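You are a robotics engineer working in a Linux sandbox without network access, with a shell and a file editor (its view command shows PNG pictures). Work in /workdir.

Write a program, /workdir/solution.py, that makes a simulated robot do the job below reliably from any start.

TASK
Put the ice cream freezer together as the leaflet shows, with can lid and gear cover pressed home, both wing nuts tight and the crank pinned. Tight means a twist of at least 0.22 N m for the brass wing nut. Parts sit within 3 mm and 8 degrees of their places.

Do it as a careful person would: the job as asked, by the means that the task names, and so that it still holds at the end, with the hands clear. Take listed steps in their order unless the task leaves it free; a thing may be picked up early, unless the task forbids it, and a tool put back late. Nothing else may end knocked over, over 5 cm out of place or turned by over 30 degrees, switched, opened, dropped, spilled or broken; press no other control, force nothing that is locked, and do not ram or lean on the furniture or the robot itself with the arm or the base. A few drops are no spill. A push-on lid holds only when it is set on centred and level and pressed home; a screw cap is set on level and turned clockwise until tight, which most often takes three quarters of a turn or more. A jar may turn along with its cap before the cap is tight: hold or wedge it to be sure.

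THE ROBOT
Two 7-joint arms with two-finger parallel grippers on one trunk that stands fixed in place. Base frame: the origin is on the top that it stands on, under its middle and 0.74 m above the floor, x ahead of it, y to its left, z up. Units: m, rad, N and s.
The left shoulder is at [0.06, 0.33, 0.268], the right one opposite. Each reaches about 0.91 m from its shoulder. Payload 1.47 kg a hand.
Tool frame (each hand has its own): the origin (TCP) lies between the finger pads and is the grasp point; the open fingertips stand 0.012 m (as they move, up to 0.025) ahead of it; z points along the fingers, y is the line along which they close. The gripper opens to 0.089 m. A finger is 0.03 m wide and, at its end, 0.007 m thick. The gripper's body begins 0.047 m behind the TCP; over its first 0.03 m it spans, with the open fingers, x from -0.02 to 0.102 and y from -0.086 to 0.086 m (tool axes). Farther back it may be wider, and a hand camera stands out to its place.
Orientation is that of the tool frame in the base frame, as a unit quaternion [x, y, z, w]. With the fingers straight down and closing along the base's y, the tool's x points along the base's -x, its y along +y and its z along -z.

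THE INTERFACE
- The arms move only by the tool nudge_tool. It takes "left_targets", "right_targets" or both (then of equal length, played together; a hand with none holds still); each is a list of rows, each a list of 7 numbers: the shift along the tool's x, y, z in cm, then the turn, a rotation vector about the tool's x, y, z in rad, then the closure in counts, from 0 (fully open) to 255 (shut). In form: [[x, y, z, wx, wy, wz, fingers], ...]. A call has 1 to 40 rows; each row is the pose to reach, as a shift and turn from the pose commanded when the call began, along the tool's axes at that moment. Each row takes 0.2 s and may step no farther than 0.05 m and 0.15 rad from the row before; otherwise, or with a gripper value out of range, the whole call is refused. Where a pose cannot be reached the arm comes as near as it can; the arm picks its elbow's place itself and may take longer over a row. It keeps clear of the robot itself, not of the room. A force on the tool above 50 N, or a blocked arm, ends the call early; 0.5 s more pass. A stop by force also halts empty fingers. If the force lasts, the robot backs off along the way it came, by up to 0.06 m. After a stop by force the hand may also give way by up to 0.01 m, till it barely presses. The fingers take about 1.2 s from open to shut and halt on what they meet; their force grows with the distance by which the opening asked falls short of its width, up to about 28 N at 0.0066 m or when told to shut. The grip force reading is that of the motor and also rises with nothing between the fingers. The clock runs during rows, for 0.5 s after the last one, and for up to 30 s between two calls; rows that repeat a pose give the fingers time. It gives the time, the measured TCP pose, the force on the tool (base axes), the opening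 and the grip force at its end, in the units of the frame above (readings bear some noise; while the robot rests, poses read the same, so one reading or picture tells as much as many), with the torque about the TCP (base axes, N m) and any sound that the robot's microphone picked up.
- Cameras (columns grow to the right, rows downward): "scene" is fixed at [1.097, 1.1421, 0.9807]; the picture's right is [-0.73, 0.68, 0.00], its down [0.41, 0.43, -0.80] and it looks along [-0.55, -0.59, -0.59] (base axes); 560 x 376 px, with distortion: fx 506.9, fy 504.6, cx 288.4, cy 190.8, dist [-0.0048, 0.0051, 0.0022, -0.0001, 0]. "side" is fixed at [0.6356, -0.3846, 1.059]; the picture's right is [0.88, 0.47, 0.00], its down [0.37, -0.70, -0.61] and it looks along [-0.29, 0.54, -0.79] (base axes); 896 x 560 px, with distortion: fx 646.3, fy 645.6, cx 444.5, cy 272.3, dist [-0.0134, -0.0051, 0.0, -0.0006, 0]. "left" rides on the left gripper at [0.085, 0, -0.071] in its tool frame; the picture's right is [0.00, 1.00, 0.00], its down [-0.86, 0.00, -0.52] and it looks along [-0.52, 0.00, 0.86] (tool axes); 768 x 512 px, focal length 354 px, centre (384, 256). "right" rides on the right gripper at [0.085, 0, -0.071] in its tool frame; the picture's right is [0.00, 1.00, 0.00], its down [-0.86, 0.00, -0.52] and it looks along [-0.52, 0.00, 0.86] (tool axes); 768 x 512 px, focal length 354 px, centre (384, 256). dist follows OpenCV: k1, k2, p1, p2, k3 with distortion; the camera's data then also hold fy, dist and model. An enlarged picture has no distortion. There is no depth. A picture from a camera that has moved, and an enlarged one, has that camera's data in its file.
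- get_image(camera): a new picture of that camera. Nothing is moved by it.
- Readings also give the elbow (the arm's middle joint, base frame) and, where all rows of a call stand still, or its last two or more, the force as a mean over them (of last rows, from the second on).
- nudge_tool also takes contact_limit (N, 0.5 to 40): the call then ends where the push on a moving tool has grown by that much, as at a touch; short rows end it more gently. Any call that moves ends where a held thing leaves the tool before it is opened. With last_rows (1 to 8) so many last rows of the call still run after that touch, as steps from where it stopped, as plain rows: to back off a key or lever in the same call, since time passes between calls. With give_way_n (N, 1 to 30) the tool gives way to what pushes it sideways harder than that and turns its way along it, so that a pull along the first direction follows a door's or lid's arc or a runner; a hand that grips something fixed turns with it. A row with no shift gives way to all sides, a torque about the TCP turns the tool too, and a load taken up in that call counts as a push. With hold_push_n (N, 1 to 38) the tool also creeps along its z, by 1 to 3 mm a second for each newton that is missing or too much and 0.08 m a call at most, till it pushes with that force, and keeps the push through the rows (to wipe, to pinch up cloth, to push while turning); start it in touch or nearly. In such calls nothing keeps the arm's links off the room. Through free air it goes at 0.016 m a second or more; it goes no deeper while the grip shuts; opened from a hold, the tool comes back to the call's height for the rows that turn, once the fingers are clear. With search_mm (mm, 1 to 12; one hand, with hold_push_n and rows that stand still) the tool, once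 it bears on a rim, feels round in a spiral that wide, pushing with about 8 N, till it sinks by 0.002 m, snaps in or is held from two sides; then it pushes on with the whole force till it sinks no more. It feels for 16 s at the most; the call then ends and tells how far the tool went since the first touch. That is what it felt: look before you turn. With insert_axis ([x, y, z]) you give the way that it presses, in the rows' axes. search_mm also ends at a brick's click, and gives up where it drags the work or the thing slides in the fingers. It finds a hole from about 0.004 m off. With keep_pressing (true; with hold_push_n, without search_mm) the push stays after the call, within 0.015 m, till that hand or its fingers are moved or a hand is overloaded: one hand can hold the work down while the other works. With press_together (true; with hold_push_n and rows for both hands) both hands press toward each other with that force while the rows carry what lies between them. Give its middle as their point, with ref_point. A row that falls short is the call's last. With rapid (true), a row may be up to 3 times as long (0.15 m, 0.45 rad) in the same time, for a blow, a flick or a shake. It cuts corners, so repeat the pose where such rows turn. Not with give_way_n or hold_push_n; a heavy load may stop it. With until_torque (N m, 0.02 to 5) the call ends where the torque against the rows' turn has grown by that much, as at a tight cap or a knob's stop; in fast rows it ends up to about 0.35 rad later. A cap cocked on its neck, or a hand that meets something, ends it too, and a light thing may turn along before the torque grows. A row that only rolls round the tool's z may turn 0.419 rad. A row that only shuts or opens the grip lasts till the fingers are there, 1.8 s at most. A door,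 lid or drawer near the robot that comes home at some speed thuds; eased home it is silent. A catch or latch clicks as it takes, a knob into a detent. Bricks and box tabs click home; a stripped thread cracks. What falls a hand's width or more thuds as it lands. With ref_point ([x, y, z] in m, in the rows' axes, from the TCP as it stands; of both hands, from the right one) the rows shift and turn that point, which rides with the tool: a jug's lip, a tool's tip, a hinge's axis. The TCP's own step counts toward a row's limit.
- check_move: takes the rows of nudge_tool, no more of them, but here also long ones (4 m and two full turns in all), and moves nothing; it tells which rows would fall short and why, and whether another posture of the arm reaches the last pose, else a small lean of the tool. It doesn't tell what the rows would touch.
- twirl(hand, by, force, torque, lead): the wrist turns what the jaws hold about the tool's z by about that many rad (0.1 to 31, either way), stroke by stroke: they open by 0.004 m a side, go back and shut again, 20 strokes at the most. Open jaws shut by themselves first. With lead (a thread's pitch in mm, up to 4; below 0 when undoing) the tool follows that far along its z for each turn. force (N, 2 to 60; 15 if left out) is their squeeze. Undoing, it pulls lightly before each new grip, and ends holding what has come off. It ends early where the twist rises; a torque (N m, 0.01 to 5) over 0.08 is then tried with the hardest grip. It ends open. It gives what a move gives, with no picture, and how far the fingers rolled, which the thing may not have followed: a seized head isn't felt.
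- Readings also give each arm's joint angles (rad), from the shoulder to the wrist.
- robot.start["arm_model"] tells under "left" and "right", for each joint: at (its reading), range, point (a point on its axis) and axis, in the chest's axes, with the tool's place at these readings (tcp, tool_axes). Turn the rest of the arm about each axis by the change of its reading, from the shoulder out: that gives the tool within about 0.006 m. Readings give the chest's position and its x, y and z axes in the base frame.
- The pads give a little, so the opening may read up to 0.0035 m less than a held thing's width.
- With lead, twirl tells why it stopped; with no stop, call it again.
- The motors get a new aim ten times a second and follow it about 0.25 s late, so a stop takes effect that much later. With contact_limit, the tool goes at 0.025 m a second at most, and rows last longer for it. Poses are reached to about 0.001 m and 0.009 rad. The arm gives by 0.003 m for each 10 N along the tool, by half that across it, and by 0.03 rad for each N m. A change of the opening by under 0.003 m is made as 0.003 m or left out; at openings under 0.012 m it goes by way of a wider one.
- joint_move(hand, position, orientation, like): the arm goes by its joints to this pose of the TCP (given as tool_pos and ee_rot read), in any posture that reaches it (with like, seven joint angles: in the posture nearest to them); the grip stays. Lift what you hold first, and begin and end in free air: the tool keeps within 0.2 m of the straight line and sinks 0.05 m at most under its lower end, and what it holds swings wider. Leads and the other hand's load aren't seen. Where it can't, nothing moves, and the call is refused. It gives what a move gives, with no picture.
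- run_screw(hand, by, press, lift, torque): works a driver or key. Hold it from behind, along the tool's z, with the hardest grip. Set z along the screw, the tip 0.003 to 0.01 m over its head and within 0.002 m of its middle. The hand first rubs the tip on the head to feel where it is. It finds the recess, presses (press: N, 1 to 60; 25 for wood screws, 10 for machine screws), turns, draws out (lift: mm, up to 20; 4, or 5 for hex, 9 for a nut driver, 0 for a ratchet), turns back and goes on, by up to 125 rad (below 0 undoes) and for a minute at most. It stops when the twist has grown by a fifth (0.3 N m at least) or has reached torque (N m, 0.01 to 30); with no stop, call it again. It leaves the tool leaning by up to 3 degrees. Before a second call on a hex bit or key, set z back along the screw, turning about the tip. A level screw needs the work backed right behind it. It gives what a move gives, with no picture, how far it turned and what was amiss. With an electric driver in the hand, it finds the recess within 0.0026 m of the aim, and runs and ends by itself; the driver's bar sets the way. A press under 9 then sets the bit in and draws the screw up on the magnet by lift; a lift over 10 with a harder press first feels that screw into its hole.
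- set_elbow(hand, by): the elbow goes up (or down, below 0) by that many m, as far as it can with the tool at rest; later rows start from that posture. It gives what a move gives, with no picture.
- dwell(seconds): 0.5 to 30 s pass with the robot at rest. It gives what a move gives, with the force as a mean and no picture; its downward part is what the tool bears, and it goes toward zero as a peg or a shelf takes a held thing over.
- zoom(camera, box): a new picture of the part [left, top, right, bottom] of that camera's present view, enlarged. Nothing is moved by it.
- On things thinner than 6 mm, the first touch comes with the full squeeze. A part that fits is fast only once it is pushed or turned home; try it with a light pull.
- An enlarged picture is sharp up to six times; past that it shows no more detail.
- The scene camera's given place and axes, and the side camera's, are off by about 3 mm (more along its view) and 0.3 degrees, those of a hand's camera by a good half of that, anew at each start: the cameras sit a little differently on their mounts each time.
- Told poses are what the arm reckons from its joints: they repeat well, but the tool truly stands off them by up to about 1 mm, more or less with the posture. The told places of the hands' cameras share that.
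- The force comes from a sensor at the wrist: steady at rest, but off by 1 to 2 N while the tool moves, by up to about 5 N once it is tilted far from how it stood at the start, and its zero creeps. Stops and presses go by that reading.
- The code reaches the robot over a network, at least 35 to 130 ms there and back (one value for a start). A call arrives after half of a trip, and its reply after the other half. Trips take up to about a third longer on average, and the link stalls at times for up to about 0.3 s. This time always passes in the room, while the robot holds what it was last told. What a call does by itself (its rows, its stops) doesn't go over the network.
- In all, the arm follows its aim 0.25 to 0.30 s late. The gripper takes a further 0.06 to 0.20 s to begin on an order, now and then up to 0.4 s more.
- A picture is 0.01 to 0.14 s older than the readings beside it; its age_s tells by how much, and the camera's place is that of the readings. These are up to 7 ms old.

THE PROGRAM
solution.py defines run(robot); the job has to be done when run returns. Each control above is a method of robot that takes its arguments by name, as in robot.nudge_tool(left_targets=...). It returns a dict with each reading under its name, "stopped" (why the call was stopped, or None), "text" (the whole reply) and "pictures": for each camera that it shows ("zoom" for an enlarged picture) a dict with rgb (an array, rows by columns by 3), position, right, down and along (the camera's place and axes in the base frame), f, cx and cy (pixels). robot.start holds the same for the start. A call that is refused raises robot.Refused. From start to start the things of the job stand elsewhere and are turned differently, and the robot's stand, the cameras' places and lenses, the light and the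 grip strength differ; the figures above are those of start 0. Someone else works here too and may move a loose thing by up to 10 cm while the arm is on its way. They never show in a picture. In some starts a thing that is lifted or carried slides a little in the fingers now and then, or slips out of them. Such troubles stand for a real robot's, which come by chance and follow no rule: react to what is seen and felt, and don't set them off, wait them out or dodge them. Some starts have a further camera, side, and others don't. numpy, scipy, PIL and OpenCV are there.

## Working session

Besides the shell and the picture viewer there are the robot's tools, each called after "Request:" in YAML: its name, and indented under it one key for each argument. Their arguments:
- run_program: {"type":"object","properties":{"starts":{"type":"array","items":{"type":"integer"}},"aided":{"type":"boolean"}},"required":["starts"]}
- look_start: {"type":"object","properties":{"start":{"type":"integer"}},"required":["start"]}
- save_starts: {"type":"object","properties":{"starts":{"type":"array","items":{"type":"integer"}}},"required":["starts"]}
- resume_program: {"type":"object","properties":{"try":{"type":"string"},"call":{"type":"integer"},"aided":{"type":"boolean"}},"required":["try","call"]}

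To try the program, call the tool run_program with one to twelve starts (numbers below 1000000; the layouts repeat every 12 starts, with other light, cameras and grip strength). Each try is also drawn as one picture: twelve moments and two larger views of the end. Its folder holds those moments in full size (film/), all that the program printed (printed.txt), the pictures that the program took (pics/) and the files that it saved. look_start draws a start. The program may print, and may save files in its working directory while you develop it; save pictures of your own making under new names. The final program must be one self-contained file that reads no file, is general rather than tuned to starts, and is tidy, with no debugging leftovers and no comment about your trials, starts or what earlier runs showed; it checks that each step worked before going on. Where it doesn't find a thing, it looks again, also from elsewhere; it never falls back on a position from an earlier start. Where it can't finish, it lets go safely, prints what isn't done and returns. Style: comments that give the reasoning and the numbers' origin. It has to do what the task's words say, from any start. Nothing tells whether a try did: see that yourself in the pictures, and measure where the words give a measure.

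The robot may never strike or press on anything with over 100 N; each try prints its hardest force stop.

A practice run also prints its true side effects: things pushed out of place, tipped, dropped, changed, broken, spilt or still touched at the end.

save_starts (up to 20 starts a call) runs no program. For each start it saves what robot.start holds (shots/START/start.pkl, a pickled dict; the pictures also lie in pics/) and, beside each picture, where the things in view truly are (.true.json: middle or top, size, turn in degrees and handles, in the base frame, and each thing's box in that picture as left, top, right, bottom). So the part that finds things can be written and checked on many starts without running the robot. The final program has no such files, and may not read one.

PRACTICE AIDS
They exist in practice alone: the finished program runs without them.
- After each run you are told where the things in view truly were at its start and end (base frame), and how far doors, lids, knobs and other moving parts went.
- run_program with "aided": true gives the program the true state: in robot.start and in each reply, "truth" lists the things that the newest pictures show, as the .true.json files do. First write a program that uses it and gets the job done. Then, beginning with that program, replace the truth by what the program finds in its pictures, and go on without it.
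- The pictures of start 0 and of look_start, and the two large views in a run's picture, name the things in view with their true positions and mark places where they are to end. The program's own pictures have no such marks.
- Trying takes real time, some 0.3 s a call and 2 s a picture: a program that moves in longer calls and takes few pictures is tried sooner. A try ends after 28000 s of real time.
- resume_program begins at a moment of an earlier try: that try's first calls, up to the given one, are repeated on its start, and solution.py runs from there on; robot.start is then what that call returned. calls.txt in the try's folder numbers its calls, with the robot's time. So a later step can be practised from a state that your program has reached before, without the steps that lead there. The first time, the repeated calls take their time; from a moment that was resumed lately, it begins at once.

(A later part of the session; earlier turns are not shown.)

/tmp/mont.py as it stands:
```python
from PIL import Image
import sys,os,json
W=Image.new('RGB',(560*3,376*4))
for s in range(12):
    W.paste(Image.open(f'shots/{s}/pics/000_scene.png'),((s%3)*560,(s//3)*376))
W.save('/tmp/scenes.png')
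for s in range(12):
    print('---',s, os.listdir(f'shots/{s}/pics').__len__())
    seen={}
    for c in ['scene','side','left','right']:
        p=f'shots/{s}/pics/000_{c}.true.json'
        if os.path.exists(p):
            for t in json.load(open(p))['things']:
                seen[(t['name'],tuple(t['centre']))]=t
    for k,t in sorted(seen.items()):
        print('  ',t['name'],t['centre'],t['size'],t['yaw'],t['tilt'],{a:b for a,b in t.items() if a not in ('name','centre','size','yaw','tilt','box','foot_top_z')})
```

```bash
cd /workdir; cat src/f_parts.py src/g_plan.py
```

```text
# ---------------------------------------------------------------------------
# How each part rests, how it may be held and where it belongs
# ---------------------------------------------------------------------------

def pointing(yaw, lean=0.0):
    """Fingers down, the camera on the side that yaw points to; lean swings the hand to that side."""
    return turn(EZ * yaw) @ turn(EY * lean) @ turn(EX * math.pi)


def at(x=0, y=0, z=0, about=EZ, by=0):
    """A pose from mm and degrees."""
    return move(x * MM, y * MM, z * MM) @ turn(about * by * DEG)


def turns(count):
    return [at(by=360 * k / count) for k in range(count)]


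def lowest(name, T):
    """The height of a thing's lowest point at the pose T."""
    return apply(T, SHAPES[name].corners)[:, 2].min()


def proof(name):
    """The quality from which a fit is believed. Right ones reach 0.5 to 0.9, but wood stands out less on the table."""
    return .32 if name in ('tub', 'dasher') else .41


def resting(name, *poses):
    """The poses, each lowered onto the table."""
    return [move(z=-lowest(name, T)) @ T for T in poses]


def tipped(name, *angles):
    """Rests of a round part with its axis so many degrees off upright and its x side up."""
    return resting(name, *(at(about=EY, by=-angle) for angle in angles))


def perches(name, level):
    """Poses of a part on something uneven at that height: each of its rests, and for a long part also aslant."""
    middle = SHAPES[name].middle
    slants = (0, -.25, .25, -.5, .5, -.8, .8) if name == 'dasher' else (0,)
    return [displaced(T, np.r_[level * EZ, slant * EY], apply(T, middle)) for T in PARTS[name].rests for slant in slants]


@dataclass(eq=False)
class Grip:
    pose: np.ndarray                # of the tool, in the part's frame
    width: float                    # of the part between the fingers
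    spare: float                    # how much wider they open to take it
    final: bool                     # whether it can be fitted like this
    cost: float


def grips(point, yaw, leans, width, reach=0, shift=0, spare=16, final=False, cost=0.0):
    """Grips on point (a pose) from above, leaning toward yaw, with the camera on either side.

    The fingertips pass the point by reach, and their middle line passes it shift to the side (mm).
    """
    slide = move(shift * MM, 0, reach * MM - fingertip(width * MM))
    return [Grip(point @ pointing(yaw * DEG, lean * DEG) @ slide @ roll, width * MM, spare * MM, final, cost)
            for lean in leans for roll in turns(2)]


def cornered(point, yaw, leans, width, depth, **more):
    """Leaning grips on something low: the lowest corner of the 30 mm wide pads lies depth under the point."""
    return [grip for lean in leans for grip in grips(point, yaw, [lean], width, depth * math.cos(lean * DEG),
                                                     depth * math.sin(lean * DEG) - 15 * np.sign(lean), **more)]


def hub(floor, width):
    """Grips on an upright round part, down to floor: straight to fit it, leaning to fetch it from a tight spot."""
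    return (grips(at(z=floor), 0, [0], width, final=True)[:1]
            + cornered(at(z=floor + 7), 0, [25, 50], width, 7, cost=.5))


@dataclass
class Part:
    rests: list                     # poses in which it lies still on the table
    twins: list                     # turns that leave it as it is
    grips: list
    base: str = None                # the thing that it is fitted to
    seats: list = None              # where it may end, in the frame of that thing
    way_in: np.ndarray = None       # from its seat back to where it is clear of the others
    entry: float = None             # how far before its seat it has to be in line
    marks: list = None              # groups of points on the base to aim by, one picture each
    threaded: bool = False          # whether it has to find the dasher's shaft first
    slack: float = .002             # how far short of its seat a light push may leave it
    rights: float = 0.0             # from what tilt (degrees) it safely falls back on its foot


def anyhow(x, y, z):
    """A seat in which the part may be turned any way."""
    return [at(x, y, z) @ T for T in turns(12)]


def circle(x, y, z, radius):
    return np.array([(at(x, y, z) @ T @ at(radius))[:3, 3] for T in turns(8)])


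def stud(x):
    return np.r_[circle(x, 0, 220, 6), circle(x, 0, 211, 12)]


def nut(x):
    """It is turned by its hub, and stood up by its wing tips.

    It lies on the side of its hub, where it may roll until a wing touches, or on both wings.
    """
    sides = [at(about=EX, by=90), at(about=EX, by=119)]
    hands = grips(at(z=2.5), 0, [0], 18, final=True)[:1] + cornered(at(z=8), 0, [30], 18, 5.5, cost=.5)
    for side, depth in zip(sides, (8.5, 4.9)):
        hands += grips(at(z=17) @ inv(side), -90, [0], 47.5, depth, 6, spare=12)
        hands += cornered(at(z=15.5) @ inv(side), -90, [70, 62], 47.5, depth, spare=12)
        hands += cornered(at(z=17) @ inv(side), -90, [25, -25, -60], 47.5, depth, spare=12, cost=.5)
    rests = UPRIGHT + resting('nut', *sides, sides[0] @ at(by=-17), sides[0] @ at(by=17))
    return Part(rests, turns(2), hands, 'tub', anyhow(x, 0, 209.7), .03 * EZ, .0097, [stud(x)], slack=.012, rights=28)


def lying_nut(name, T):
    return name in NUTS and abs(T[2, 2]) < .7 and lowest(name, T) < .004


def unrolled(name, T):
    """The pose from which grips on a thing at T are reckoned: on a nut that has rolled, the jaws stay level."""
    return T @ turn(EZ * -math.atan(T[2, 0] / T[2, 1])) if lying_nut(name, T) else T


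RIM = .19               # the height of the tub's rim
TIGHT = .31             # N m: the 0.22 that are asked for, and what the reading may be off by
WINGS_CLEAR = .056      # the opening at which the fingers pass round a nut's wings
PRESSED, NUTS = ('lid', 'cover'), ('nut 1', 'nut 2')
UPRIGHT = [at()]
ROUND = turns(12)
HANDLE = at(0, 48, -80, EX, -90)
STUDS, CAN_RIM, HOUSING = [stud(-106), stud(106)], [circle(0, 0, 156, 48)], [circle(0, 0, 33, 30)]
SHAFT_END = circle(0, 0, 206, 6)
SQUARE = [np.r_[circle(0, 127, 27, 9), circle(0, 112, 33, 9)]]
PARTS = {
    'tub': Part(UPRIGHT, [at()], [grip for yaw in (45, 67.5, 112.5, 135, 225, 247.5, 270, 292.5, 315)
                                  for grip in grips(at(by=yaw - 90) @ at(0, 87, 170, EX, -4), 0, [0], 10.5, spare=24)]),
    # The can is wider than the jaws open, so it is taken by its wall, or lying by a chord over its axis.
    'can': Part(tipped('can', 0, 90), ROUND, grips(at(0, 45.3, 132), 0, [0], 5.5, spare=20, final=True)
                + grips(at(0, 45.3, 140), 0, [-20, 20], 5.5, 8, spare=20, cost=1)
                + grips(at(z=72), 0, [90], 87.4, -20, spare=1.4, cost=3),
                'tub', anyhow(0, 0, 24), .205 * EZ, .18, STUDS),
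    # The dasher is fitted by its shaft, with its blades in the camera's view, and shifted on the table by two of
    # its blades. The more the shaft runs across the pads, the less it swings between them.
    'dasher': Part(resting('dasher', at(about=EY, by=90) @ at(by=45)), turns(4),
                   [grips(at(z=184), 45, [lean], 8.5, 12, spare=20, final=True, cost=cost)[0]
                    for lean, cost in ((35, 5), (46, 1), (56, 0), (66, .5))]
                   + grips(at(z=85), 45, [65, 90, 115], 63.2, -12),
                   'can', anyhow(0, 0, 4), .21 * EZ, .151, CAN_RIM),
    'lid': Part(UPRIGHT, ROUND, hub(14, 28), 'can', anyhow(0, 0, 146), .09 * EZ, .064, CAN_RIM, True, .005),
    # The frame weighs 4 N, with its middle 23 mm toward the tube. It would swing in a grip on the round housing.
    'frame': Part(UPRIGHT, [at()], grips(at(0, 46, 12.5), 90, [0], 21.6, spare=8, final=True)
                  + grips(at(0, 46, 17.5), 90, [20], 21.6, spare=8, final=True, cost=2)
                  + [grip for x in (-47, 47) for grip in grips(at(x, 0, 1.5), 0, [0], 25.8, spare=12, final=True, cost=3)],
                  'tub', [at(z=200)], .06 * EZ, .034, STUDS, True),
    'nut 1': nut(-106),
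    'nut 2': nut(106),
    # Only the thin first 11 mm of the fingers fit into the housing beside the gear's hub.
    # Gear and cover lie on rim and hub when they have fallen over, and are then taken across the rim.
    'gear': Part(tipped('gear', 0, 122), ROUND, hub(17.5, 20)[:1] + hub(8.5, 20)[1:] + grips(at(z=3), 0, [85, 105, 123], 45.2, 5),
                 'frame', anyhow(0, 0, 10), .05 * EZ, .024, HOUSING, True, rights=50),
    'cover': Part(tipped('cover', 0, 138), ROUND, hub(19.5, 16.5) + grips(at(z=10), 0, [95, 115, 135], 60.2, 5),
                  'frame', anyhow(0, 0, 26), .03 * EZ, .006, HOUSING, slack=.003, rights=50),
    # The crank is stood up by its handle, so that its hub can then be taken by the sides. It is shifted by its arm.
    'crank': Part(resting('crank', at(about=EX, by=84.8), *(at(about=EY, by=87.5 * side) @ at(by=3 * side) for side in (1, -1))),
                  [at()], grips(at(), 90, [65], 23.7, 1, -3, final=True) + grips(at(), 90, [45], 23.7, -1, -4, final=True, cost=.5)
                  + [grip for yaw in (0, 180) for lean, reach, shift in ((45, 4, 6), (65, 4, 2), (90, 9, 0))
                     for grip in grips(HANDLE, yaw, [lean], 23, reach, shift)]
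                  + [grip for side in (90, -90) for grip in cornered(at(0, 2.4, -42, EY, side), 0, [0, -30, 30], 6.6, 8)],
                  'frame', [at(0, 109.5, 20.3)], .052 * EY, .0355, SQUARE),
    # The fingertips have to stay above the crank's hub, 6 mm over the shaft. A pin that has
    # fallen over is hard to stand up again, so it is then fitted in the grip that takes it up.
    'pin': Part(tipped('pin', 0, 86), ROUND, grips(at(z=30.5), 0, [0], 12.2, final=True)[:1]
                + cornered(at(z=35), 0, [22, 45], 12.2, 6, final=True, cost=1)
                + cornered(at(0, 0, 35, EY, 90), 180, [60, 48], 12.2, 4.8, final=True, cost=2)
                + cornered(at(0, 0, 31, EY, 90), 180, [0, -30], 12.2, 4.8),
                'frame', anyhow(0, 126.6, 4.2), .04 * EZ, .0221, SQUARE, slack=.004),
}
ORDER = [name for name in PARTS if name != 'tub']
PARTS['leaflet'], PARTS['block'] = Part(UPRIGHT, [at()], []), Part(UPRIGHT, turns(4), [])

# The order of the search, large things first so that they can be masked, and the least score
# of each: some two thirds of what it scores in plain view, and more than other things reach.
LEAST = {'tub': 1, 'can': 1.4, 'leaflet': .8, 'frame': 1.1, 'lid': 1.3, 'dasher': .85, 'crank': 1.1,
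         'cover': 1.2, 'gear': 1.15, 'nut 1': .65, 'nut 2': .65, 'pin': .55, 'block': 1.45}


# ---------------------------------------------------------------------------
# Planning: which hand takes a part how, and where it changes its grip
# ---------------------------------------------------------------------------

BACK = .07          # from this far behind a grip the camera has it in the middle of its picture

# One arm's visit to a pose of the part: from posture, the tool goes straight to tool.
Visit = namedtuple('Visit', 'cost arm grip posture tool')


def best(visits):
    return min(filter(None, visits), key=lambda visit: visit.cost, default=None)


def cheapest(ways):
    return min(ways, key=FIRST, default=None)


class Planner:
    """Plans the moves of one part among the things as they stand now."""

    def __init__(self, job, name):
        self.job, self.name = job, name
        self.part, self.shape = PARTS[name], SHAPES[name]
        self.rooms = {arm: arm.room([name], parked=True) for arm in job.arms}
        self.known = {}

    def _visit(self, arm, grip, tool, spare, way_in, picking, least=.0005, stroke=0.0):
        """The empty hand comes or goes along its own z, the full one along way_in, at least least off all things."""
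        room = self.rooms[arm]
        empty = [tool @ move(z=-BACK), tool]
        full = [tool, move(*way_in) @ tool]
        turning = [tool @ turn(EZ * stroke * share) for share in (0, .5, 1)] if stroke else [tool]
        shut = room.holding(grip.width)
        if shut.hand_gap([tool], -.001 if picking else -.002)[0] < 0:
            return None
        # The table's height is known better than any thing's place, hence 0.012 m to its credit.
        wide = room.holding(grip.width + spare)
        gap = min(wide.hand_gap(line(empty, .012, 1) + line(turning, 1, .3), -.012).min(),
                  shut.hand_gap(line(full, .012, 1), -.012).min())
        if gap < least:
            return None
        poses = empty + full[1:] if picking else full[::-1] + turning[1:] + [turning[-1] @ move(z=-.05)]
        found = wide.postures(poses, arm.joints)
        if found is None:
            return None
        # What has gone wrong before is tried again only for want of anything else.
        failures = sum(arm is other and norm(rotvec(inv(tool) @ T)) < .3 and norm(tool[:3, 3] - T[:3, 3]) < .03
                       for other, T in self.job.failures)
        return Visit(found[0] + grip.cost + 3 * max(1 - gap / .012, 0) ** 2 + 10 * failures, arm, grip, found[1], tool)

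    def take(self, arm, grip, T):
        way_out, T = self.job.way_out(self.name, T), unrolled(self.name, T)
        return best(self._visit(arm, grip, T @ twin @ grip.pose, grip.spare, way_out, True) for twin in self.part.twins)

    def _eased(self, T, grip):
        """The tool's pose for letting go of the part at T. With a flat hand, one that rights itself is left tilted."""
        tool = T @ grip.pose
        lean = math.acos(np.clip(-tool[2, 2], -1, 1))
        if T[2, 2] < .99 or lean < 55 * DEG:
            return tool
        away = unit(tool[:3, 2] * (1, 1, 0))
        corners = apply(T, self.shape.corners)
        foot = ((corners[corners[:, 2] < .001] - T[:3, 3]) @ away).max()
        tilt = min(self.part.rights * DEG, lean - 40 * DEG)
        return displaced(tool, np.r_[0, 0, 0, tilt * np.cross(EZ, away)], T[:3, 3] + foot * away)

    def lay(self, arm, grip, T):
        """Setting the part down on the table at T."""
        room = self.rooms[arm].holding(grip.width, self.shape, inv(grip.pose))
        tools = [self._eased(T @ twin, grip) for twin in self.part.twins[::6 if self.part.twins is ROUND else 1]]
        return best(self._visit(arm, grip, tool, grip.spare, .04 * EZ, False, least=.008)
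                    for tool in tools if room.hand_gap([tool], -1)[0] > .008)

    def seat(self, arm, grip):
        """Fitting the part."""
        base = self.job.places[self.part.base]
        stroke = math.pi if self.name in NUTS else 0.0
        return best(self._visit(arm, grip, base @ T @ grip.pose, .003, base[:3, :3] @ self.part.way_in, False, stroke=stroke)
                    for T in self.part.seats)

    def _once(self, method, *arguments):
        key = method, *(x.tobytes() if isinstance(x, np.ndarray) else x for x in arguments)
            self.known[key] = method(*arguments)

    def stops(self, T):
        """Poses on the table at which the part may wait for a new grip: where it lay, at T, then on open spots."""
        here = apply(T, self.shape.middle) * (1, 1, 0)
        poses = [yaw @ move(*-apply(rest, self.shape.middle) * (1, 1, 0)) @ rest for yaw in turns(12) for rest in self.part.rests]
        poses.sort(key=lambda pose: norm(rotvec(pose @ inv(T))))
        return [move(*spot) @ pose for spot in [here] + self.job.spots(self.name, here) for pose in poses]

    def hops(self, T, count):
        """The cheapest way found from T to the seat in count hops: (cost, first take, its end), or None."""
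        pairs = [(arm, grip) for arm in self.job.arms for grip in self.part.grips]
        if count > 1:
            return self.relay(list(filter(None, (self._once(self.take, *pair, T) for pair in pairs))), count)
        ends = filter(None, (self._once(self.seat, arm, grip) for arm, grip in pairs if grip.final))
        both = [(self._once(self.take, end.arm, end.grip, T), end) for end in ends]
        return cheapest((take.cost + end.cost, take, None) for take, end in both if take)

    def relay(self, takes, count):
        """The same for a way that begins with one of the takes and ends its first hop on the table."""
        ways, takes = [], sorted(takes, key=lambda take: take.cost)[:8]
        for stop in self.waiting if takes else ():
            for take in takes:
                end = self._once(self.lay, take.arm, take.grip, stop)
                rest = end and self._once(self.hops, stop, count - 1)
                if rest:
                    # The grips that cannot fit the part are the least secure, so their ways should be short.
                    far = norm(end.tool[:3, 3] - take.tool[:3, 3]) + .15 * norm(rotvec(inv(end.tool) @ take.tool))
                    ways.append((take.cost + end.cost + rest[0] + 6 * far, take, stop))
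                if end:
                    break
            if len(ways) >= (8 if count == self.depth else 2):
                break
        return cheapest(ways)

    def plan(self):
        """The first hop of a good way: its cost, how to take the part, and where to set it down (None: its seat)."""
        T, ways = self.job.places[self.name], []
        self.waiting = self.stops(T)
        if any(self._once(self.seat, arm, grip) for arm in self.job.arms for grip in self.part.grips if grip.final):
            for self.depth in (1, 2, 3):
                ways += filter(None, [self.hops(T, self.depth)])
                if ways and cheapest(ways)[0] < 5 * self.depth + 6:
                    break
        return cheapest(ways)

    def put_by(self, arm, grip):
        """Where to set down the part that arm holds in this grip: best where it can go on from, else anywhere."""
        self.waiting = self.stops(arm.source)
        for self.depth in (2, 3):
            way = self.relay([Visit(0, arm, grip, arm.joints, arm.pose)], self.depth)
            if way:
                return way[2]
        # Failing that it is let go leaning, with the hand as much more upright as it takes.
        for share in (0, .25, .5, .75, 1):
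            for stop in self.waiting:
                fingers = (stop @ grip.pose)[:3, 2]
                spin = share * math.acos(np.clip(-fingers[2], -1, 1)) * unit(np.cross(EZ, fingers))
                T = resting(self.name, displaced(stop, np.r_[0, 0, 0, spin], apply(stop, self.shape.middle)))[0]
                if self.lay(arm, grip, T):
                    return T
        raise Trouble(f'the {self.name} cannot be set down as it is held')

    def rough_grips(self, T):
        """Grips from all sides, low over the table, on whatever of the part at T then lies between the pads."""
        points = apply(T, self.shape.cloud()[0])
        low = points[points[:, 2] < .025]
        cells = np.unique(np.round((low - apply(T, self.shape.middle))[:, :2] / .04), axis=0, return_inverse=True)[1]
        for cell in set(cells.ravel()):
            point = move(*low[cells.ravel() == cell].mean(0)[:2], .008)
            for grip in (grip for yaw in range(0, 360, 30) for grip in cornered(point, yaw, [0, 30, 55], 20, 7)):
                x, y, z = apply(inv(grip.pose), points).T
                y = y[(np.abs(x) < .013) & (np.abs(y) < .05) & (-.01 < z) & (z < fingertip(.02) - .002)]
                if len(y) > 10 and np.ptp(y) < OPEN - .015:
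                    tool = grip.pose @ move(y=(y.min() + y.max()) / 2)
                    yield Grip(inv(T) @ tool, np.ptp(y), .014, False, 30 / len(y))

    def drag(self):
        """How to draw the part into the open in a rough grip: (cost, visit, shift), or None."""
        T, ways = self.job.places[self.name], []
        shifts = np.array([U[:3, 0] * size for U in turns(12) for size in (.05, .1)])
        merits = self.job.openness(self.name, apply(T, self.shape.middle) * (1, 1, 0) + shifts)
        rough = list(self.rough_grips(T))
        for arm in self.job.arms:
            whole = arm.room(parked=True)
            takes = [self._visit(arm, grip, T @ grip.pose, grip.spare, .002 * EZ, True) for grip in rough
                     if whole.holding(grip.width + grip.spare).hand_gap([T @ grip.pose], -1)[0] > .002]
            for take in sorted(filter(None, takes), key=FIRST)[:6]:
                room = self.rooms[arm].holding(take.grip.width, self.shape, inv(take.grip.pose))
                least = min(room.hand_gap([take.tool], -1)[0] - .001, .004)
                for k in np.argsort(-merits)[:np.sum(merits > -9)]:
                    end = move(*shifts[k]) @ take.tool
                    poses = [take.tool @ move(z=-BACK), take.tool, end, end @ move(z=-BACK)]
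                    if (room.hand_gap(line(poses[1:], .01, 1), -1).min() > least
                            and room.postures(poses, take.posture, take.posture)):
                        ways.append((take.cost - 100 * merits[k], take, shifts[k]))
                        break
        return cheapest(ways)
```

```bash
cd /workdir; cat src/e_hand.py; cat lg.sh; cat sum.sh
```

```text
# ---------------------------------------------------------------------------
# Moving and looking
# ---------------------------------------------------------------------------

def counts(width):
    """The closure for an opening, from the gripper's own readings."""
    return float(np.interp(width, (0, .0187, .030, .0439, .0668, OPEN), (255, 201, 169, 128, 64, 0)))


class Arm:
    """One arm with its hand and camera."""

    def __init__(self, job, side):
        self.job, self.side = job, side
        self.chain = Chain(job.robot.start, side)
        self.other = None
        self.aim = self.pose                # the pose last commanded: rows count from it
        self.closure = counts(self.width)
        self.mount = MOUNT
        self.held = None                    # name of the part in the hand
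        self.hold = None                    # its pose in the tool frame
        self.grip = None                    # the grip by which it was taken
        self.source = None                  # where it was taken from
        self.rest = self.joints             # the posture in which it waits for the other arm

    def read(self, name):
        return np.array(self.job.state[f'{self.side}_{name}'])

    @property
    def pose(self):
        T = move(*self.read('tool_pos'))
        T[:3, :3] = Rotation.from_quat(self.read('ee_rot')).as_matrix()
        return T

    @property
    def joints(self):
        return self.read('joint angles')

    @property
    def width(self):
        return min(max(float(self.read('width')), 0), OPEN)

    @property
    def force(self):
        return self.read('wrist_force')

    def room(self, without=(), parked=False):
        """The room for the hand as it is; parked counts on the other arm being parked."""
        things = [(SHAPES[name], T) for name, T in self.job.places.items() if name not in (*without, self.held)]
        room = Room(self, things, self.other.rest if parked else self.other.joints)
        return room.holding(self.width, SHAPES.get(self.held), self.hold)

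    def _settle(self, aim):
        """Note what is commanded now: aim, unless the tool has ended clearly elsewhere."""
        off = inv(aim) @ self.pose
        # The arm gives by 0.3 mm for each N, and by 0.03 rad for each N m.
        near = (norm(off[:3, 3]) < .0025 + .00035 * norm(self.force)
                and norm(rotvec(off)) < .025 + .035 * norm(self.read('ft_torque')))
        self.aim = aim if near else self.pose

    def _check_load(self):
        if self.held and self.width < self.grip.width - .0045:
            name, self.held = self.held, None
            self.job.places[name] = self.pose @ self.hold
            raise Lost(name)

    def play(self, poses, **options):
        """Go through poses, one row each; returns the reply."""
        for first in range(0, len(poses), 40):
            steps = [inv(self.aim) @ T for T in poses[first:first + 40]]
            rows = [[*map(float, T[:3, 3] * 100), *map(float, rotvec(T)), self.closure] for T in steps]
            reply = self.job.call('nudge_tool', **{f'{self.side}_targets': rows}, **options)
            if reply['stopped'] or 'hold_push_n' in options:
                self.aim = self.pose
                break
            self._settle(poses[first:first + 40][-1])
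        self._check_load()
        return reply

    def glide(self, *goals, step=.03, spin=.12, **options):
        """Go straight through the goals, in rows of at most step (m) and spin (rad)."""
        return self.play(line([self.aim, *goals], min(step, .015) if self.held else step, spin), **options)

    def jaws(self, width):
        self.closure = counts(width)
        if self.play([self.aim])['stopped']:    # as when a part settles between the pads
            self.play([self.aim])

    def travel(self, goal):
        """Bring the arm to the posture goal through free air."""
        for attempt in range(8):
            # The robot may settle on a neighbouring posture; asking a third time would not change that.
            if attempt > 1 and norm(self.pose[:3, 3] - self.chain.pose(goal)[:3, 3]) < .005:
                return
            way = self.room().route(self.joints, goal)
            if way is None:
                raise Trouble(f'the {self.side} arm finds no free way')
            if all((self._carry if self.held else self.swing)(a, b) for a, b in zip(way, way[1:])):
                return
        raise Trouble(f'the {self.side} arm does not get where it should')

    def swing(self, a, b):
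        """One straight way in joint space, in pieces that the robot takes as they are."""
        T = self.chain.pose(b)
        path = self.chain.balls(np.linspace(a, b, 9))[1][:, :3, 3]
        bow = norm(path - np.linspace(path[0], path[-1], 9)).max()
        if bow > .1 or path[:, 2].min() < path[[0, -1], 2].min() - .025:
            return self.swing(a, (a + b) / 2) and self.swing((a + b) / 2, b)
        reply = self.job.call('joint_move', hand=self.side, position=T[:3, 3].tolist(), like=b.tolist(),
                              orientation=Rotation.from_matrix(T[:3, :3]).as_quat().tolist())
        self._settle(T)
        self._check_load()
        if reply['stopped']:
            raise Trouble(f'the {self.side} arm was stopped on its way: {reply["stopped"]}')
        return np.abs(self.joints - b).max() < .15

    def _carry(self, a, b):
        """The same way with a load: slowly, by rows. These let the elbow drift, so it is set right now and then."""
        tools = self.chain.balls(np.linspace(a, b, 21))[1]
        pace = max(max(norm(B[:3, 3] - A[:3, 3]) / .018, norm(rotvec(inv(A) @ B)) / .08) for A, B in zip(tools, tools[1:]))
        way = np.linspace(a, b, int(max(20 * pace, np.abs(b - a).max() / .1)) + 2)[1:]
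        rows, posture, off = [], self.joints, 0
        for k, planned in enumerate(way, 1):
            rows.append(self.chain.pose(planned))
            posture = self.chain.solve(rows[-1], posture[None], 6)[0][0]
            if k == len(way) or np.abs(posture - planned - off).max() > .15:
                if self.play(rows)['stopped']:
                    raise Trouble(f'the {self.side} arm was stopped on its way')
                if np.abs(self.joints - planned).max() > .05 and not self.swing(self.joints, planned):
                    if np.abs(self.joints - planned).max() > .35 or self.room().arm_gap(self.joints[None])[0] < .01:
                        return False
                rows, posture, off = [], self.joints, self.joints - planned
        return True

    def picture(self, points=None, rim=.006):
        """A view from the hand camera; given points, one enlarged to show them and a rim round them."""
        if points is None:
            picture = self.job.call('get_image', camera=self.side)['pictures'][self.side]
        else:
            lens = self.job.robot.start['pictures'][self.side]
            size = np.array(lens['rgb'].shape[1::-1])
            p = apply(inv(self.pose @ self.mount), np.atleast_2d(points))
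            depth = np.maximum(p[:, 2:], .03)
            pixels, extra = lens['f'] * p[:, :2] / depth + (lens['cx'], lens['cy']), lens['f'] * rim / depth
            low, high = np.clip((pixels - extra).min(0), 0, size), np.clip((pixels + extra).max(0), 0, size)
            half = size / 2 * np.clip(((high - low) / size).max(), 1 / 6, 1)
            if half[0] > .45 * size[0]:
                return self.picture()
            middle = np.clip((low + high) / 2, half, size - half)
            window = [int(round(x)) for x in (*(middle - half), *(middle + half))]
            picture = self.job.call('zoom', camera=self.side, box=window)['pictures']['zoom']
        return self.view(self.pose, picture)

    def view(self, tool, picture=None):
        """The camera's view with the tool at a pose; without a picture it only tells what would be seen."""
        view = View(picture or self.job.robot.start['pictures'][self.side], tool @ self.mount)
        view.blockers = [(hand_shape(round(self.width, 3)), tool)]
        view.robot = np.r_[TRUNK, self.other.body(), self.body()[:len(self.chain.link)][self.chain.link < 5]]
        return view

    def body(self):
        """The arm and its hand as balls."""
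        hand = hand_balls(self.width)
        return np.r_[np.c_[self.chain.balls(self.joints[None])[0][0], self.chain.radii],
                     np.c_[apply(self.pose, hand[:, :3]), hand[:, 3]]]

    def things(self, tool, without):
        """The shapes and poses of all things but one, with the tool at a pose."""
        places = {**self.job.places, **({self.held: tool @ self.hold} if self.held else {})}
        return [(SHAPES[name], T) for name, T in places.items() if name != without]

    def calibrate(self):
        """Find how the camera truly sits on the hand from the outline of the open fingers."""
        fingers = FingerLines()
        views = [self.picture(apply(self.pose, lines.reshape(-1, 3))) for lines in (fingers.ends[:4], fingers.ends[4:])]
        for view in views:
            view.place(self.mount)
            view.blockers, view.robot = [], view.robot[:0]
        # The mount is off by some 1 mm across the view, 2 mm along it and 2 mrad.
        T, quality = fit(fingers, np.eye(4), views, (.0012, .0012, .0025, .002, .002, .002), axes=MOUNT[:3, :3])
        if quality.mean() > .5:
            self.mount = inv(T) @ self.mount
        return quality.mean() > .5
#!/bin/bash
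# lg.sh run_start from-regex [exclude] [lines] [width]
grep -v " travel \|JOINTS" /workdir/runs/$1/log.txt | sed -n "/$2/,\$p" | grep -vE "${3:-^$}" | sed -E 's/ the force on the tool changed by as much as was asked.*/ contact/; s/stopped in row ([0-9]+) \([a-z]+ hand\)/stop\1/; s/ M \[([^]]*) +([-0-9.]+) *\]/ Mz \2/; s/\{.contact_limit.: ([0-9.]+)\}/cl\1/; s/ +/ /g; s/\[ /[/g; s/ \]/]/g' | head -${4:-60} | cut -c1-${5:-170}
#!/bin/bash
for d in /workdir/runs/$1*; do echo "=== $d"; grep -E "${2:-RESULT|SHORT|PLAN|PRINT|JOINTS|REFUSED|heard|left the tool}" $d/log.txt | sed -E 's/F \[.*\] w=/w=/' | cut -c1-${3:-170}; tail -n 1 $d/log.txt | cut -c1-120; done
```

```bash
cd /workdir; ls runs/036_start66 | head -50; ./lg.sh 036_start66 "." "FIT|ROWS" 150 190
```

```text
calls.txt
ck_0041_can.pkl
ck_0053_can.pkl
ck_0098_dasher.pkl
ck_0111_dasher.pkl
ck_0161_lid.pkl
ck_0190_lid.pkl
ck_0227_frame.pkl
ck_0239_frame.pkl
ck_0303_nut1.pkl
ck_0308_nut1.pkl
ck_0352_nut1.pkl
ck_0394_nut1.pkl
ck_survey.pkl
det116_dashe.pkl
det122_dashe.pkl
det257_frame.pkl
det263_frame.pkl
det313_nut 1.pkl
det315_nut 1.pkl
det317_nut 1.pkl
det319_nut 1.pkl
det323_nut 1.pkl
det325_nut 1.pkl
det327_nut 1.pkl
det329_nut 1.pkl
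det331_nut 1.pkl
det352_nut 1.pkl
det356_nut 1.pkl
det358_nut 1.pkl
det360_nut 1.pkl
det362_nut 1.pkl
det366_nut 1.pkl
det368_nut 1.pkl
det370_nut 1.pkl
det372_nut 1.pkl
det374_nut 1.pkl
det394_nut 1.pkl
det398_nut 1.pkl
det400_nut 1.pkl
det402_nut 1.pkl
det404_nut 1.pkl
det408_nut 1.pkl
det410_nut 1.pkl
det412_nut 1.pkl
det414_nut 1.pkl
det416_nut 1.pkl
det436_nut 1.pkl
det58_can.pkl
det64_can.pkl
 fit#1 calibrate fingers n=2 q=[0.8 0.8] d= [-0.12 -0.19 -0.61] r= [0.03 -0.01 -0.07]
 fit#2 calibrate fingers n=2 q=[0.83 0.8] d= [-1.07 0.42 -1.82] r= [0. -0.06 -0.14]
 detect tub 13 [array([389., 38., 110.]), array([389., 39., 110.])] 1.3s
 detect can 13 [array([134., 144., 78.])] 1.0s
 detect leaflet 13 [array([319., 543., 133.]), array([429., 655., 132.])] 1.5s
 detect frame 13 [array([486., 260., 16.])] 0.8s
 detect lid 13 [array([133., -71., 14.])] 0.6s
 detect dasher 13 [array([321., -155., 32.])] 0.9s
 detect crank 13 [array([589., 243., 13.])] 3.0s
 detect cover 13 [array([631., 382., 18.])] 1.4s
 detect gear 13 [array([704., 127., 13.])] 1.5s
 detect nut 1 13 [array([423., -186., 9.]), array([484., -105., 9.])] 3.3s
 detect nut 2 13 [array([484., -105., 9.]), array([485., -105., 9.])] 3.1s
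 detect pin 13 [array([91., -272., 6.]), array([105., -281., 6.])] 1.3s
 detect block 13 [array([674., 204., 14.])] 0.6s
WALL [0.64 -0.77 0.] -0.329 [319. 543. 133.]
TUBMOVE [7. 41. 0.] 0 deg 3.0s
21 t=35.9 jaws r [436.1 122.2 475.] F [-0.5 0.5 -0.6] Mz -0.05 w=35.2 
 fit#3 locate tub n=1 q=[0.6] d= [-0.95 0.29 0.15] r= [0.26 -0.01 -0.03]
25 t=39.5 close_in r [477.8 29.6 229.3] F [0. 0.1 -0.3] Mz 0.01 w=35.2 
 fit#4 locate tub n=1 q=[0.62] d= [0.46 -0.12 0.11] r= [-0.07 -0.05 0.03]
28 t=43.0 close_in r [474.9 29.9 195.6] F [-0.5 -0.4 -0.1] Mz 0. w=35.2 cl6 
29 t=44.4 jaws r [475.1 29.8 195.6] F [0.1 0.1 -0.2] Mz 0. w=10.8 
30 t=47.2 make_room r [484.6 67.9 194.3] F [1.5 -5. 0.1] Mz 0.42 w=10.8 cl25 
31 t=49.0 jaws r [484.6 67.9 194.3] F [0.1 -0.1 0.] Mz 0. w=34.4 
32 t=50.3 release r [483.8 71.3 215.9] F [0.1 0.1 -0.3] Mz 0. w=34.4 
33 t=51.3 release r [487.9 70.5 264.9] F [-0.3 0.4 -0.8] Mz 0.01 w=34.4 
 fit#5 locate tub n=1 q=[0.62] d= [-0.06 -0.72 -0.1] r= [0.35 -0.12 0.05]
 detect can 15 [array([134., 144., 78.])] 1.0s
 detect leaflet 15 [array([320., 543., 133.]), array([341., 881., 133.])] 1.7s
 detect frame 15 [array([485., 261., 16.])] 0.8s
 detect lid 15 [array([133., -71., 14.])] 0.6s
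 detect dasher 15 [array([321., -155., 32.])] 0.9s
 detect crank 15 [array([588., 243., 13.])] 3.0s
 detect cover 15 [array([630., 383., 18.])] 1.5s
 detect gear 15 [array([704., 127., 13.])] 1.6s
 detect nut 1 15 [array([423., -186., 9.]), array([485., -105., 9.])] 2.8s
 detect nut 2 15 [array([485., -105., 9.]), array([486., -107., 9.])] 2.6s
 detect pin 15 [array([91., -272., 6.]), array([126., 327., 6.])] 1.5s
 detect block 15 [array([674., 205., 14.])] 0.7s
WALL [0.64 -0.77 0.] -0.327 [320. 543. 133.]
SURVEY lost [] t=59
#### INSTALL can
PLAN can cost 1.6 right grip 1 stop False 3.8s
43 t=86.2 jaws r [458.7 -558.3 456.3] F [-0.2 -0.4 -0.3] Mz 0. w=25.6 
 fit#6 locate can n=1 q=[0.88] d= [0.14 -0.22 0.78] r= [-0.04 0.04 -0.]
48 t=92.7 close_in r [179.6 143.3 193.4] F [0.1 0.1 0.2] Mz -0.01 w=25.6 
 fit#7 locate can n=1 q=[0.89] d= [0.08 -0. 0.72] r= [-0.01 0.01 -0.]
51 t=96.3 close_in r [180.1 143.5 157.5] F [-0.1 0.1 -0.1] Mz 0. w=25.6 cl6 
52 t=97.8 jaws r [180.1 143.7 157.6] F [-0.4 0.6 0.3] Mz -0.04 w=5.2 
53 t=99.7 lift r [180.1 143.7 198.1] F [-0.2 0.1 -0.3] Mz -0.01 w=0.0 stop5: the held thing left the tool; the commanded pose is now the measured one
PRINT the can is not where it was; trying again
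55 t=103.3 jaws r [133.4 107.3 334.9] F [-0.4 0.5 -0.2] Mz -0.06 w=88.8 
 detect can 2 (0,) [array([174., 144., 78.])] 0.3s
 detect can 2 [array([174., 144., 78.])] 0.3s
 fit#8 examine can n=2 q=[0.88 0.73] d= [0.21 -0.23 0.75] r= [-0.08 -0.11 0.]
 fit#9 examine can n=2 q=[0.87 0.72] d= [-0.01 -0.02 0.69] r= [-0.02 -0.01 -0.]
PLAN can cost 0.5 right grip 0 stop False 3.7s
65 t=117.6 jaws r [148.1 173.1 253.3] F [0. 0.5 -0.1] Mz 0.01 w=26.0 
 fit#10 locate can n=1 q=[0.93] d= [-0.44 0.44 0.5] r= [0.11 0.14 0.]
69 t=121.0 close_in r [150.7 105.5 191.8] F [-0.3 0.1 -0.4] Mz -0.01 w=26.0 
 fit#11 locate can n=1 q=[0.91] d= [0.13 -0.28 0.76] r= [-0. -0. 0.]
72 t=124.5 close_in r [150. 105. 157.2] F [0.1 -0.1 -0.1] Mz -0.02 w=26.0 cl6 
73 t=125.9 jaws r [150. 105.1 156.8] F [-0.2 0. -0.4] Mz -0.05 w=5.2 
74 t=127.5 lift r [150.3 105.1 197.6] F [-0.5 0. -3.5] Mz -0.01 w=5.2 
 fit#12 rate can n=1 q=[0.93] d= [0.05 -0.38 -0.22] r= [-0.29 -0.01 -0.38]
 fit#13 rate can n=1 q=[0.91] d= [0.17 -0.3 -0.29] r= [-0.31 -0.02 -0.27]
 fit#14 rate can n=1 q=[0.95] d= [0.03 0.03 0.09] r= [-0.19 0.02 0.05]
 fit#15 rate can n=1 q=[0.95] d= [0.04 0.01 0.09] r= [-0.19 0.03 0.09]
82 t=142.7 sight r [351.3 65.6 385.2] F [0. 0.1 -3.2] Mz 0. w=5.2 
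85 t=146.0 sight r [431.2 145.6 385.8] F [0.1 -0.1 -3.1] Mz 0. w=5.2 
88 t=149.4 sight r [350.8 65.3 385.1] F [0.2 0.2 -3.4] Mz -0.01 w=5.2 
 fit#16 sight tub n=2 q=[0.69 0.43] d= [0.2 0.25 -0.09] r= [-0.1 -0.07 0.35]
89 t=150.8 insert r [351.5 65.7 372.] F [0. 0. -3.] Mz 0. w=5.2 cl10 
 fit#17 rate can n=1 q=[0.76] d= [-0.19 -0.65 -0.96] r= [-0.46 0.17 0.55]
 fit#18 rate can n=1 q=[0.97] d= [-0.09 -0.11 -1.94] r= [-0.08 -0.02 0.16]
91 t=152.2 insert r [351.3 65.7 365.8] F [0.1 0.3 -3.2] Mz 0. w=5.2 
92 t=160.7 insert r [352.2 65.5 262.8] F [-0.2 0.3 -3.1] Mz -0.01 w=5.2 cl5 
93 t=168.4 insert r [352. 65.5 183.1] F [0. -0.4 -2.4] Mz 0. w=5.2 cl5 stop36: contact
SHORT can 0.8653 lean [0. 0. 0.]
94 t=169.9 jaws r [352. 65.5 183.1] F [0.2 -0.1 -0.2] Mz -0.01 w=12.0 
95 t=171.5 release r [352.6 65.5 203.6] F [-0.2 0.5 -0.7] Mz -0.02 w=12.0 
96 t=172.5 release r [351.8 65. 253.3] F [0.2 0.1 -0.5] Mz -0.01 w=12.0 
 fit#19 locate can n=1 q=[0.78] d= [0.02 0.16 -0.04] r= [0.16 0.04 -0.]
RESULT can in tub [-0.7 -0.1 24.8] [-0. 0.1 -0.1] t=174 wall 388 cpu 59 mem 356
#### INSTALL dasher
PLAN dasher cost 4.6 right grip 5 stop [373. -245. 32.] 6.7s
99 t=182.2 jaws r [351.8 65.3 253.] F [0.1 -0.1 -0.2] Mz -0.01 w=79.2 
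 fit#20 locate dasher n=1 q=[0.67] d= [-0.72 0.37 0.12] r= [0.1 -0.06 0.93]
104 t=187.9 close_in r [326.6 -146.9 92.7] F [0. 0.3 -0.1] Mz 0.05 w=79.2 
 fit#21 locate dasher n=1 q=[0.69] d= [-0.02 -0.19 0.33] r= [0. 0.01 0.09]
107 t=191.4 close_in r [317.2 -158.3 61.] F [0. 0.1 0.] Mz 0.05 w=79.2 cl6 
108 t=192.8 jaws r [317.2 -158.3 61.2] F [0.3 0.3 0.8] Mz 0.05 w=63.3 
109 t=194.5 lift r [317.4 -158.2 101.] F [-0.3 0.1 -1.8] Mz 0.05 w=63.3 
 fit#22 rate dasher n=1 q=[0.65] d= [-0.04 -0.67 0.07] r= [0.06 0.01 0.02]
 fit#23 rate dasher n=1 q=[0.63] d= [-0.04 -0.69 0.08] r= [0.07 0.04 0.02]
PRINT the dasher is not where it was; trying again
113 t=202.1 jaws r [359.1 -230.5 360.4] F [-0.1 0.6 -0.8] Mz -0.09 w=88.4 
 detect dasher 2 (0,) [array([357., -198., 32.]), array([364., -138., 32.])] 0.4s
 detect dasher 2 [array([357., -197., 32.])] 0.3s
 fit#24 examine dasher n=2 q=[0.52 0.69] d= [-0.15 0.49 0.04] r= [0.07 -0.1 0.59]
 fit#25 examine dasher n=2 q=[0.5 0.69] d= [0.03 -0.01 0.08] r= [-0.02 -0.1 0.12]
PLAN dasher cost 4.4 right grip 2 stop False 4.2s
123 t=217.8 jaws r [334. -284.9 204.] F [0. 0. -0.9] Mz -0.02 w=28.1 
 fit#26 locate dasher n=1 q=[0.72] d= [-0.2 -0.01 0.19] r= [0.17 -0.1 0.27]
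127 t=221.8 close_in r [344.9 -304.2 71.3] F [0. 0.2 -0.8] Mz -0.03 w=28.1 
 fit#27 locate dasher n=1 q=[0.71] d= [-0.11 0.08 0.02] r= [0.08 -0.17 -0.27]
130 t=225.3 close_in r [346.5 -284.1 42.1] F [-0.2 0.1 -0.4] Mz -0.05 w=28.1 cl6 
131 t=226.7 jaws r [346.4 -284. 42.] F [-0.1 0.1 -0.4] Mz -0.09 w=8.8 
132 t=228.5 lift r [346.2 -284.6 82.1] F [-0.6 0. -1.9] Mz -0.09 w=8.8 
 fit#28 rate dasher n=1 q=[0.69] d= [0.28 -0.19 -0.09] r= [0.04 -0.1 0.06]
 fit#29 rate dasher n=1 q=[0.71] d= [0.53 -0.01 0.87] r= [-0.08 -0.37 0.12]
134 t=234.1 upend r [357.9 -194.7 230.3] F [-0.3 -0.4 -1.3] Mz 0.06 w=8.8 
 fit#30 rate dasher n=1 q=[0.6] d= [-0.17 0.1 0.04] r= [-0. 0.22 -0.27]
 fit#31 rate dasher n=1 q=[0.63] d= [-0.19 0.11 0.02] r= [-0.01 0.29 -0.26]
145 t=253.0 sight r [344.5 75.1 430.2] F [-0.4 0.2 -1.3] Mz -0.05 w=8.8 
148 t=255.9 sight r [345.5 155.3 429.] F [-0.9 -0.3 -1.6] Mz -0.02 w=8.8 
151 t=258.9 sight r [385.3 74.8 429.7] F [-1.4 -0.1 -1.4] Mz -0.03 w=8.8 
 fit#32 sight can n=2 q=[0.94 0.94] d= [-0.47 -0.34 -0.98] r= [-0.03 0.01 0.]
152 t=261.6 insert r [385.2 74.3 381.2] F [-1.1 0. -1.7] Mz -0.07 w=8.8 cl10 
 fit#33 rate dasher n=1 q=[0.58] d= [-0.14 0.01 0.02] r= [0.01 -0.03 0.]
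 fit#34 rate dasher n=1 q=[0.65] d= [-0.33 -0.09 0.12] r= [0.06 -0.07 -0.03]
154 t=263.0 insert r [385.5 74.7 373.1] F [-1.1 -0.3 -2.] Mz -0.03 w=8.8 
155 t=271.6 insert r [385.9 74.6 270.1] F [-1. -0.2 -1.9] Mz -0.04 w=8.8 cl5 
156 t=277.7 insert r [386.1 74.9 218.7] F [-1.1 -0.1 0.4] Mz -0.07 w=8.8 cl5 stop28: contact
SHORT dasher 0.5938 lean [0. 0. 0.]
157 t=279.2 jaws r [386.1 74.9 218.6] F [-1. -0.1 -0.2] Mz -0.05 w=14.0 
158 t=280.6 release r [368.8 75.9 229.9] F [-0.9 0. -0.6] Mz -0.07 w=14.0 
159 t=281.5 release r [327.2 78.5 256.8] F [-1.3 -0.1 -0.6] Mz -0.07 w=14.0 
 fit#35 locate dasher n=1 q=[0.46] d= [-0.54 0.08 -0.01] r= [0.05 -0.01 0.49]
 fit#36 locate dasher n=1 q=[0.47] d= [-0.38 0.07 -0.88] r= [0.44 3.46 0.21]
RESULT dasher in can [-0.6 0.3 4.6] [0.1 -0. 90.4] t=283 wall 521 cpu 77 mem 356
#### INSTALL lid
PLAN lid cost 5.7 left grip 3 stop [180. -60. 0.] 20.3s
165 t=310.4 jaws l [521.5 430. 423.5] F [-0.5 -1. 0.1] Mz 0.02 w=44.4 
 fit#37 locate lid n=1 q=[0.89] d= [1.18 -1.03 0.22] r= [-0.15 -0.17 -0.]
171 t=318.8 close_in l [165.7 -90.4 64.2] F [0. -1. 0.1] Mz -0.1 w=44.4 
 fit#38 locate lid n=1 q=[0.9] d= [0.11 0.37 0.45] r= [0.01 0.02 0.]
174 t=322.3 close_in l [143.2 -76.6 42.7] F [0.1 -0.5 0.3] Mz -0.05 w=44.4 cl6 
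175 t=324.2 jaws l [142.9 -76.6 42.7] F [-0.4 -0.4 0.9] Mz -0.07 w=26.0 
176 t=325.8 lift l [142.7 -76.5 82.2] F [0. -0.7 -0.7] Mz -0.08 w=26.0 
 fit#39 rate lid n=1 q=[0.85] d= [0.69 0.03 0.12] r= [-0.16 0.03 0.06]
 fit#40 rate lid n=1 q=[0.85] d= [0.84 -0.03 0.1] r= [-0.16 0.02 0.]
 fit#41 rate lid n=1 q=[0.84] d= [0.34 -0.12 -0.03] r= [-0.04 -0.06 -0.04]
 fit#42 rate lid n=1 q=[0.85] d= [0.35 -0.14 -0.03] r= [-0.04 -0.06 -0.04]
184 t=336.9 lay l [185.2 -69.5 47.5] F [0.2 -1. -0.2] Mz -0.03 w=26.0 cl8 
185 t=339.1 lay l [185.3 -69.8 42.6] F [0. -0.8 1.3] Mz -0.06 w=26.0 cl3 stop8: contact
186 t=340.3 jaws l [185.3 -69.8 42.6] F [0.2 -1.2 0.7] Mz -0.05 w=44.4 
187 t=341.7 release l [193.1 -82.8 55.2] F [0.6 -0.8 0.6] Mz 0.01 w=44.4 
188 t=342.8 release l [212.5 -115.7 86.9] F [0.2 -0.9 0.3] Mz -0.02 w=44.4 
```

View /workdir/runs/036_start66/film.png

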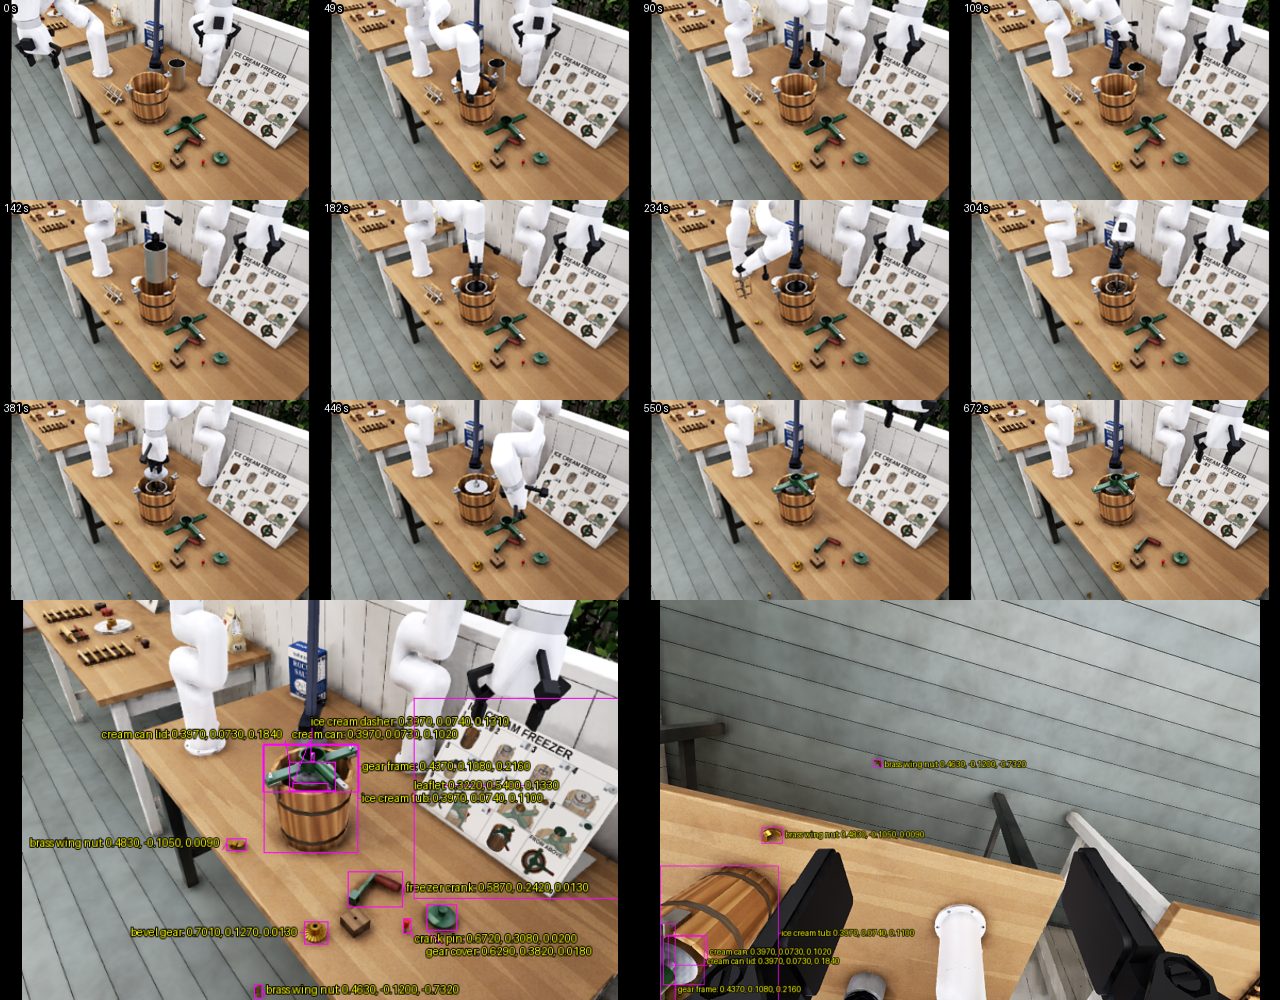

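```bash
cd /workdir; ls runs/036_start66/pics | sed -n 1,200p | grep -E "^(10|11|12)" | tr '\n' ' '; echo; sed -n 105,125p runs/036_start66/calls.txt | cut -c1-200; grep -n "^1[01][0-9] \|PRINT the dasher" runs/036_start66/log.txt | cut -c1-220 | sed -n 8,22p; cat dev/mont.py
```

```text
102_zoom.json 102_zoom.png 106_zoom.json 106_zoom.png 116_zoom.json 116_zoom.png 122_zoom.json 122_zoom.png 125_zoom.json 125_zoom.png 
105 188.9 s dwell
106 189.0 s zoom
107 191.4 s nudge_tool
108 192.8 s nudge_tool
109 194.5 s nudge_tool
110 194.6 s zoom
111 197.4 s nudge_tool
112 200.1 s joint_move
113 202.1 s nudge_tool
114 202.1 s get_image
115 204.4 s joint_move
116 204.5 s get_image
117 207.0 s joint_move
118 208.0 s dwell
119 208.0 s zoom
120 210.2 s joint_move
121 211.2 s dwell
122 211.2 s zoom
123 217.8 s nudge_tool
124 219.6 s joint_move
125 220.7 s dwell
122:PRINT the dasher is not where it was; trying again
123:112 t=200.1 travel r [ 359.1 -230.4  360.7] F [-0.4  0.5 -1. ] M [ 0.   -0.13 -0.11] w=0.0  
124:113 t=202.1 jaws r [ 359.1 -230.5  360.4] F [-0.1  0.6 -0.8] M [-0.03 -0.08 -0.09] w=88.4  
125:115 t=204.4 travel r [ 282.7 -241.9  364. ] F [ 0.2  0.4 -0.4] M [ 0.   -0.03 -0.04] w=88.4  
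127:117 t=207.0 travel r [ 384.2 -304.6  192.3] F [-0.3  0.1 -1. ] M [ 0.11 -0.05 -0.06] w=88.4  
import sys
from PIL import Image
# usage: mont.py out cols width files...
out,cols,w=sys.argv[1],int(sys.argv[2]),int(sys.argv[3]); fs=sys.argv[4:]
ims=[Image.open(f).convert('RGB') for f in fs]
h=max(int(i.height*w/i.width) for i in ims)
W=Image.new('RGB',(cols*w,((len(ims)+cols-1)//cols)*h))
for k,i in enumerate(ims): W.paste(i.resize((w,int(i.height*w/i.width)),Image.LANCZOS),((k%cols)*w,(k//cols)*h))
W.save(out)
```

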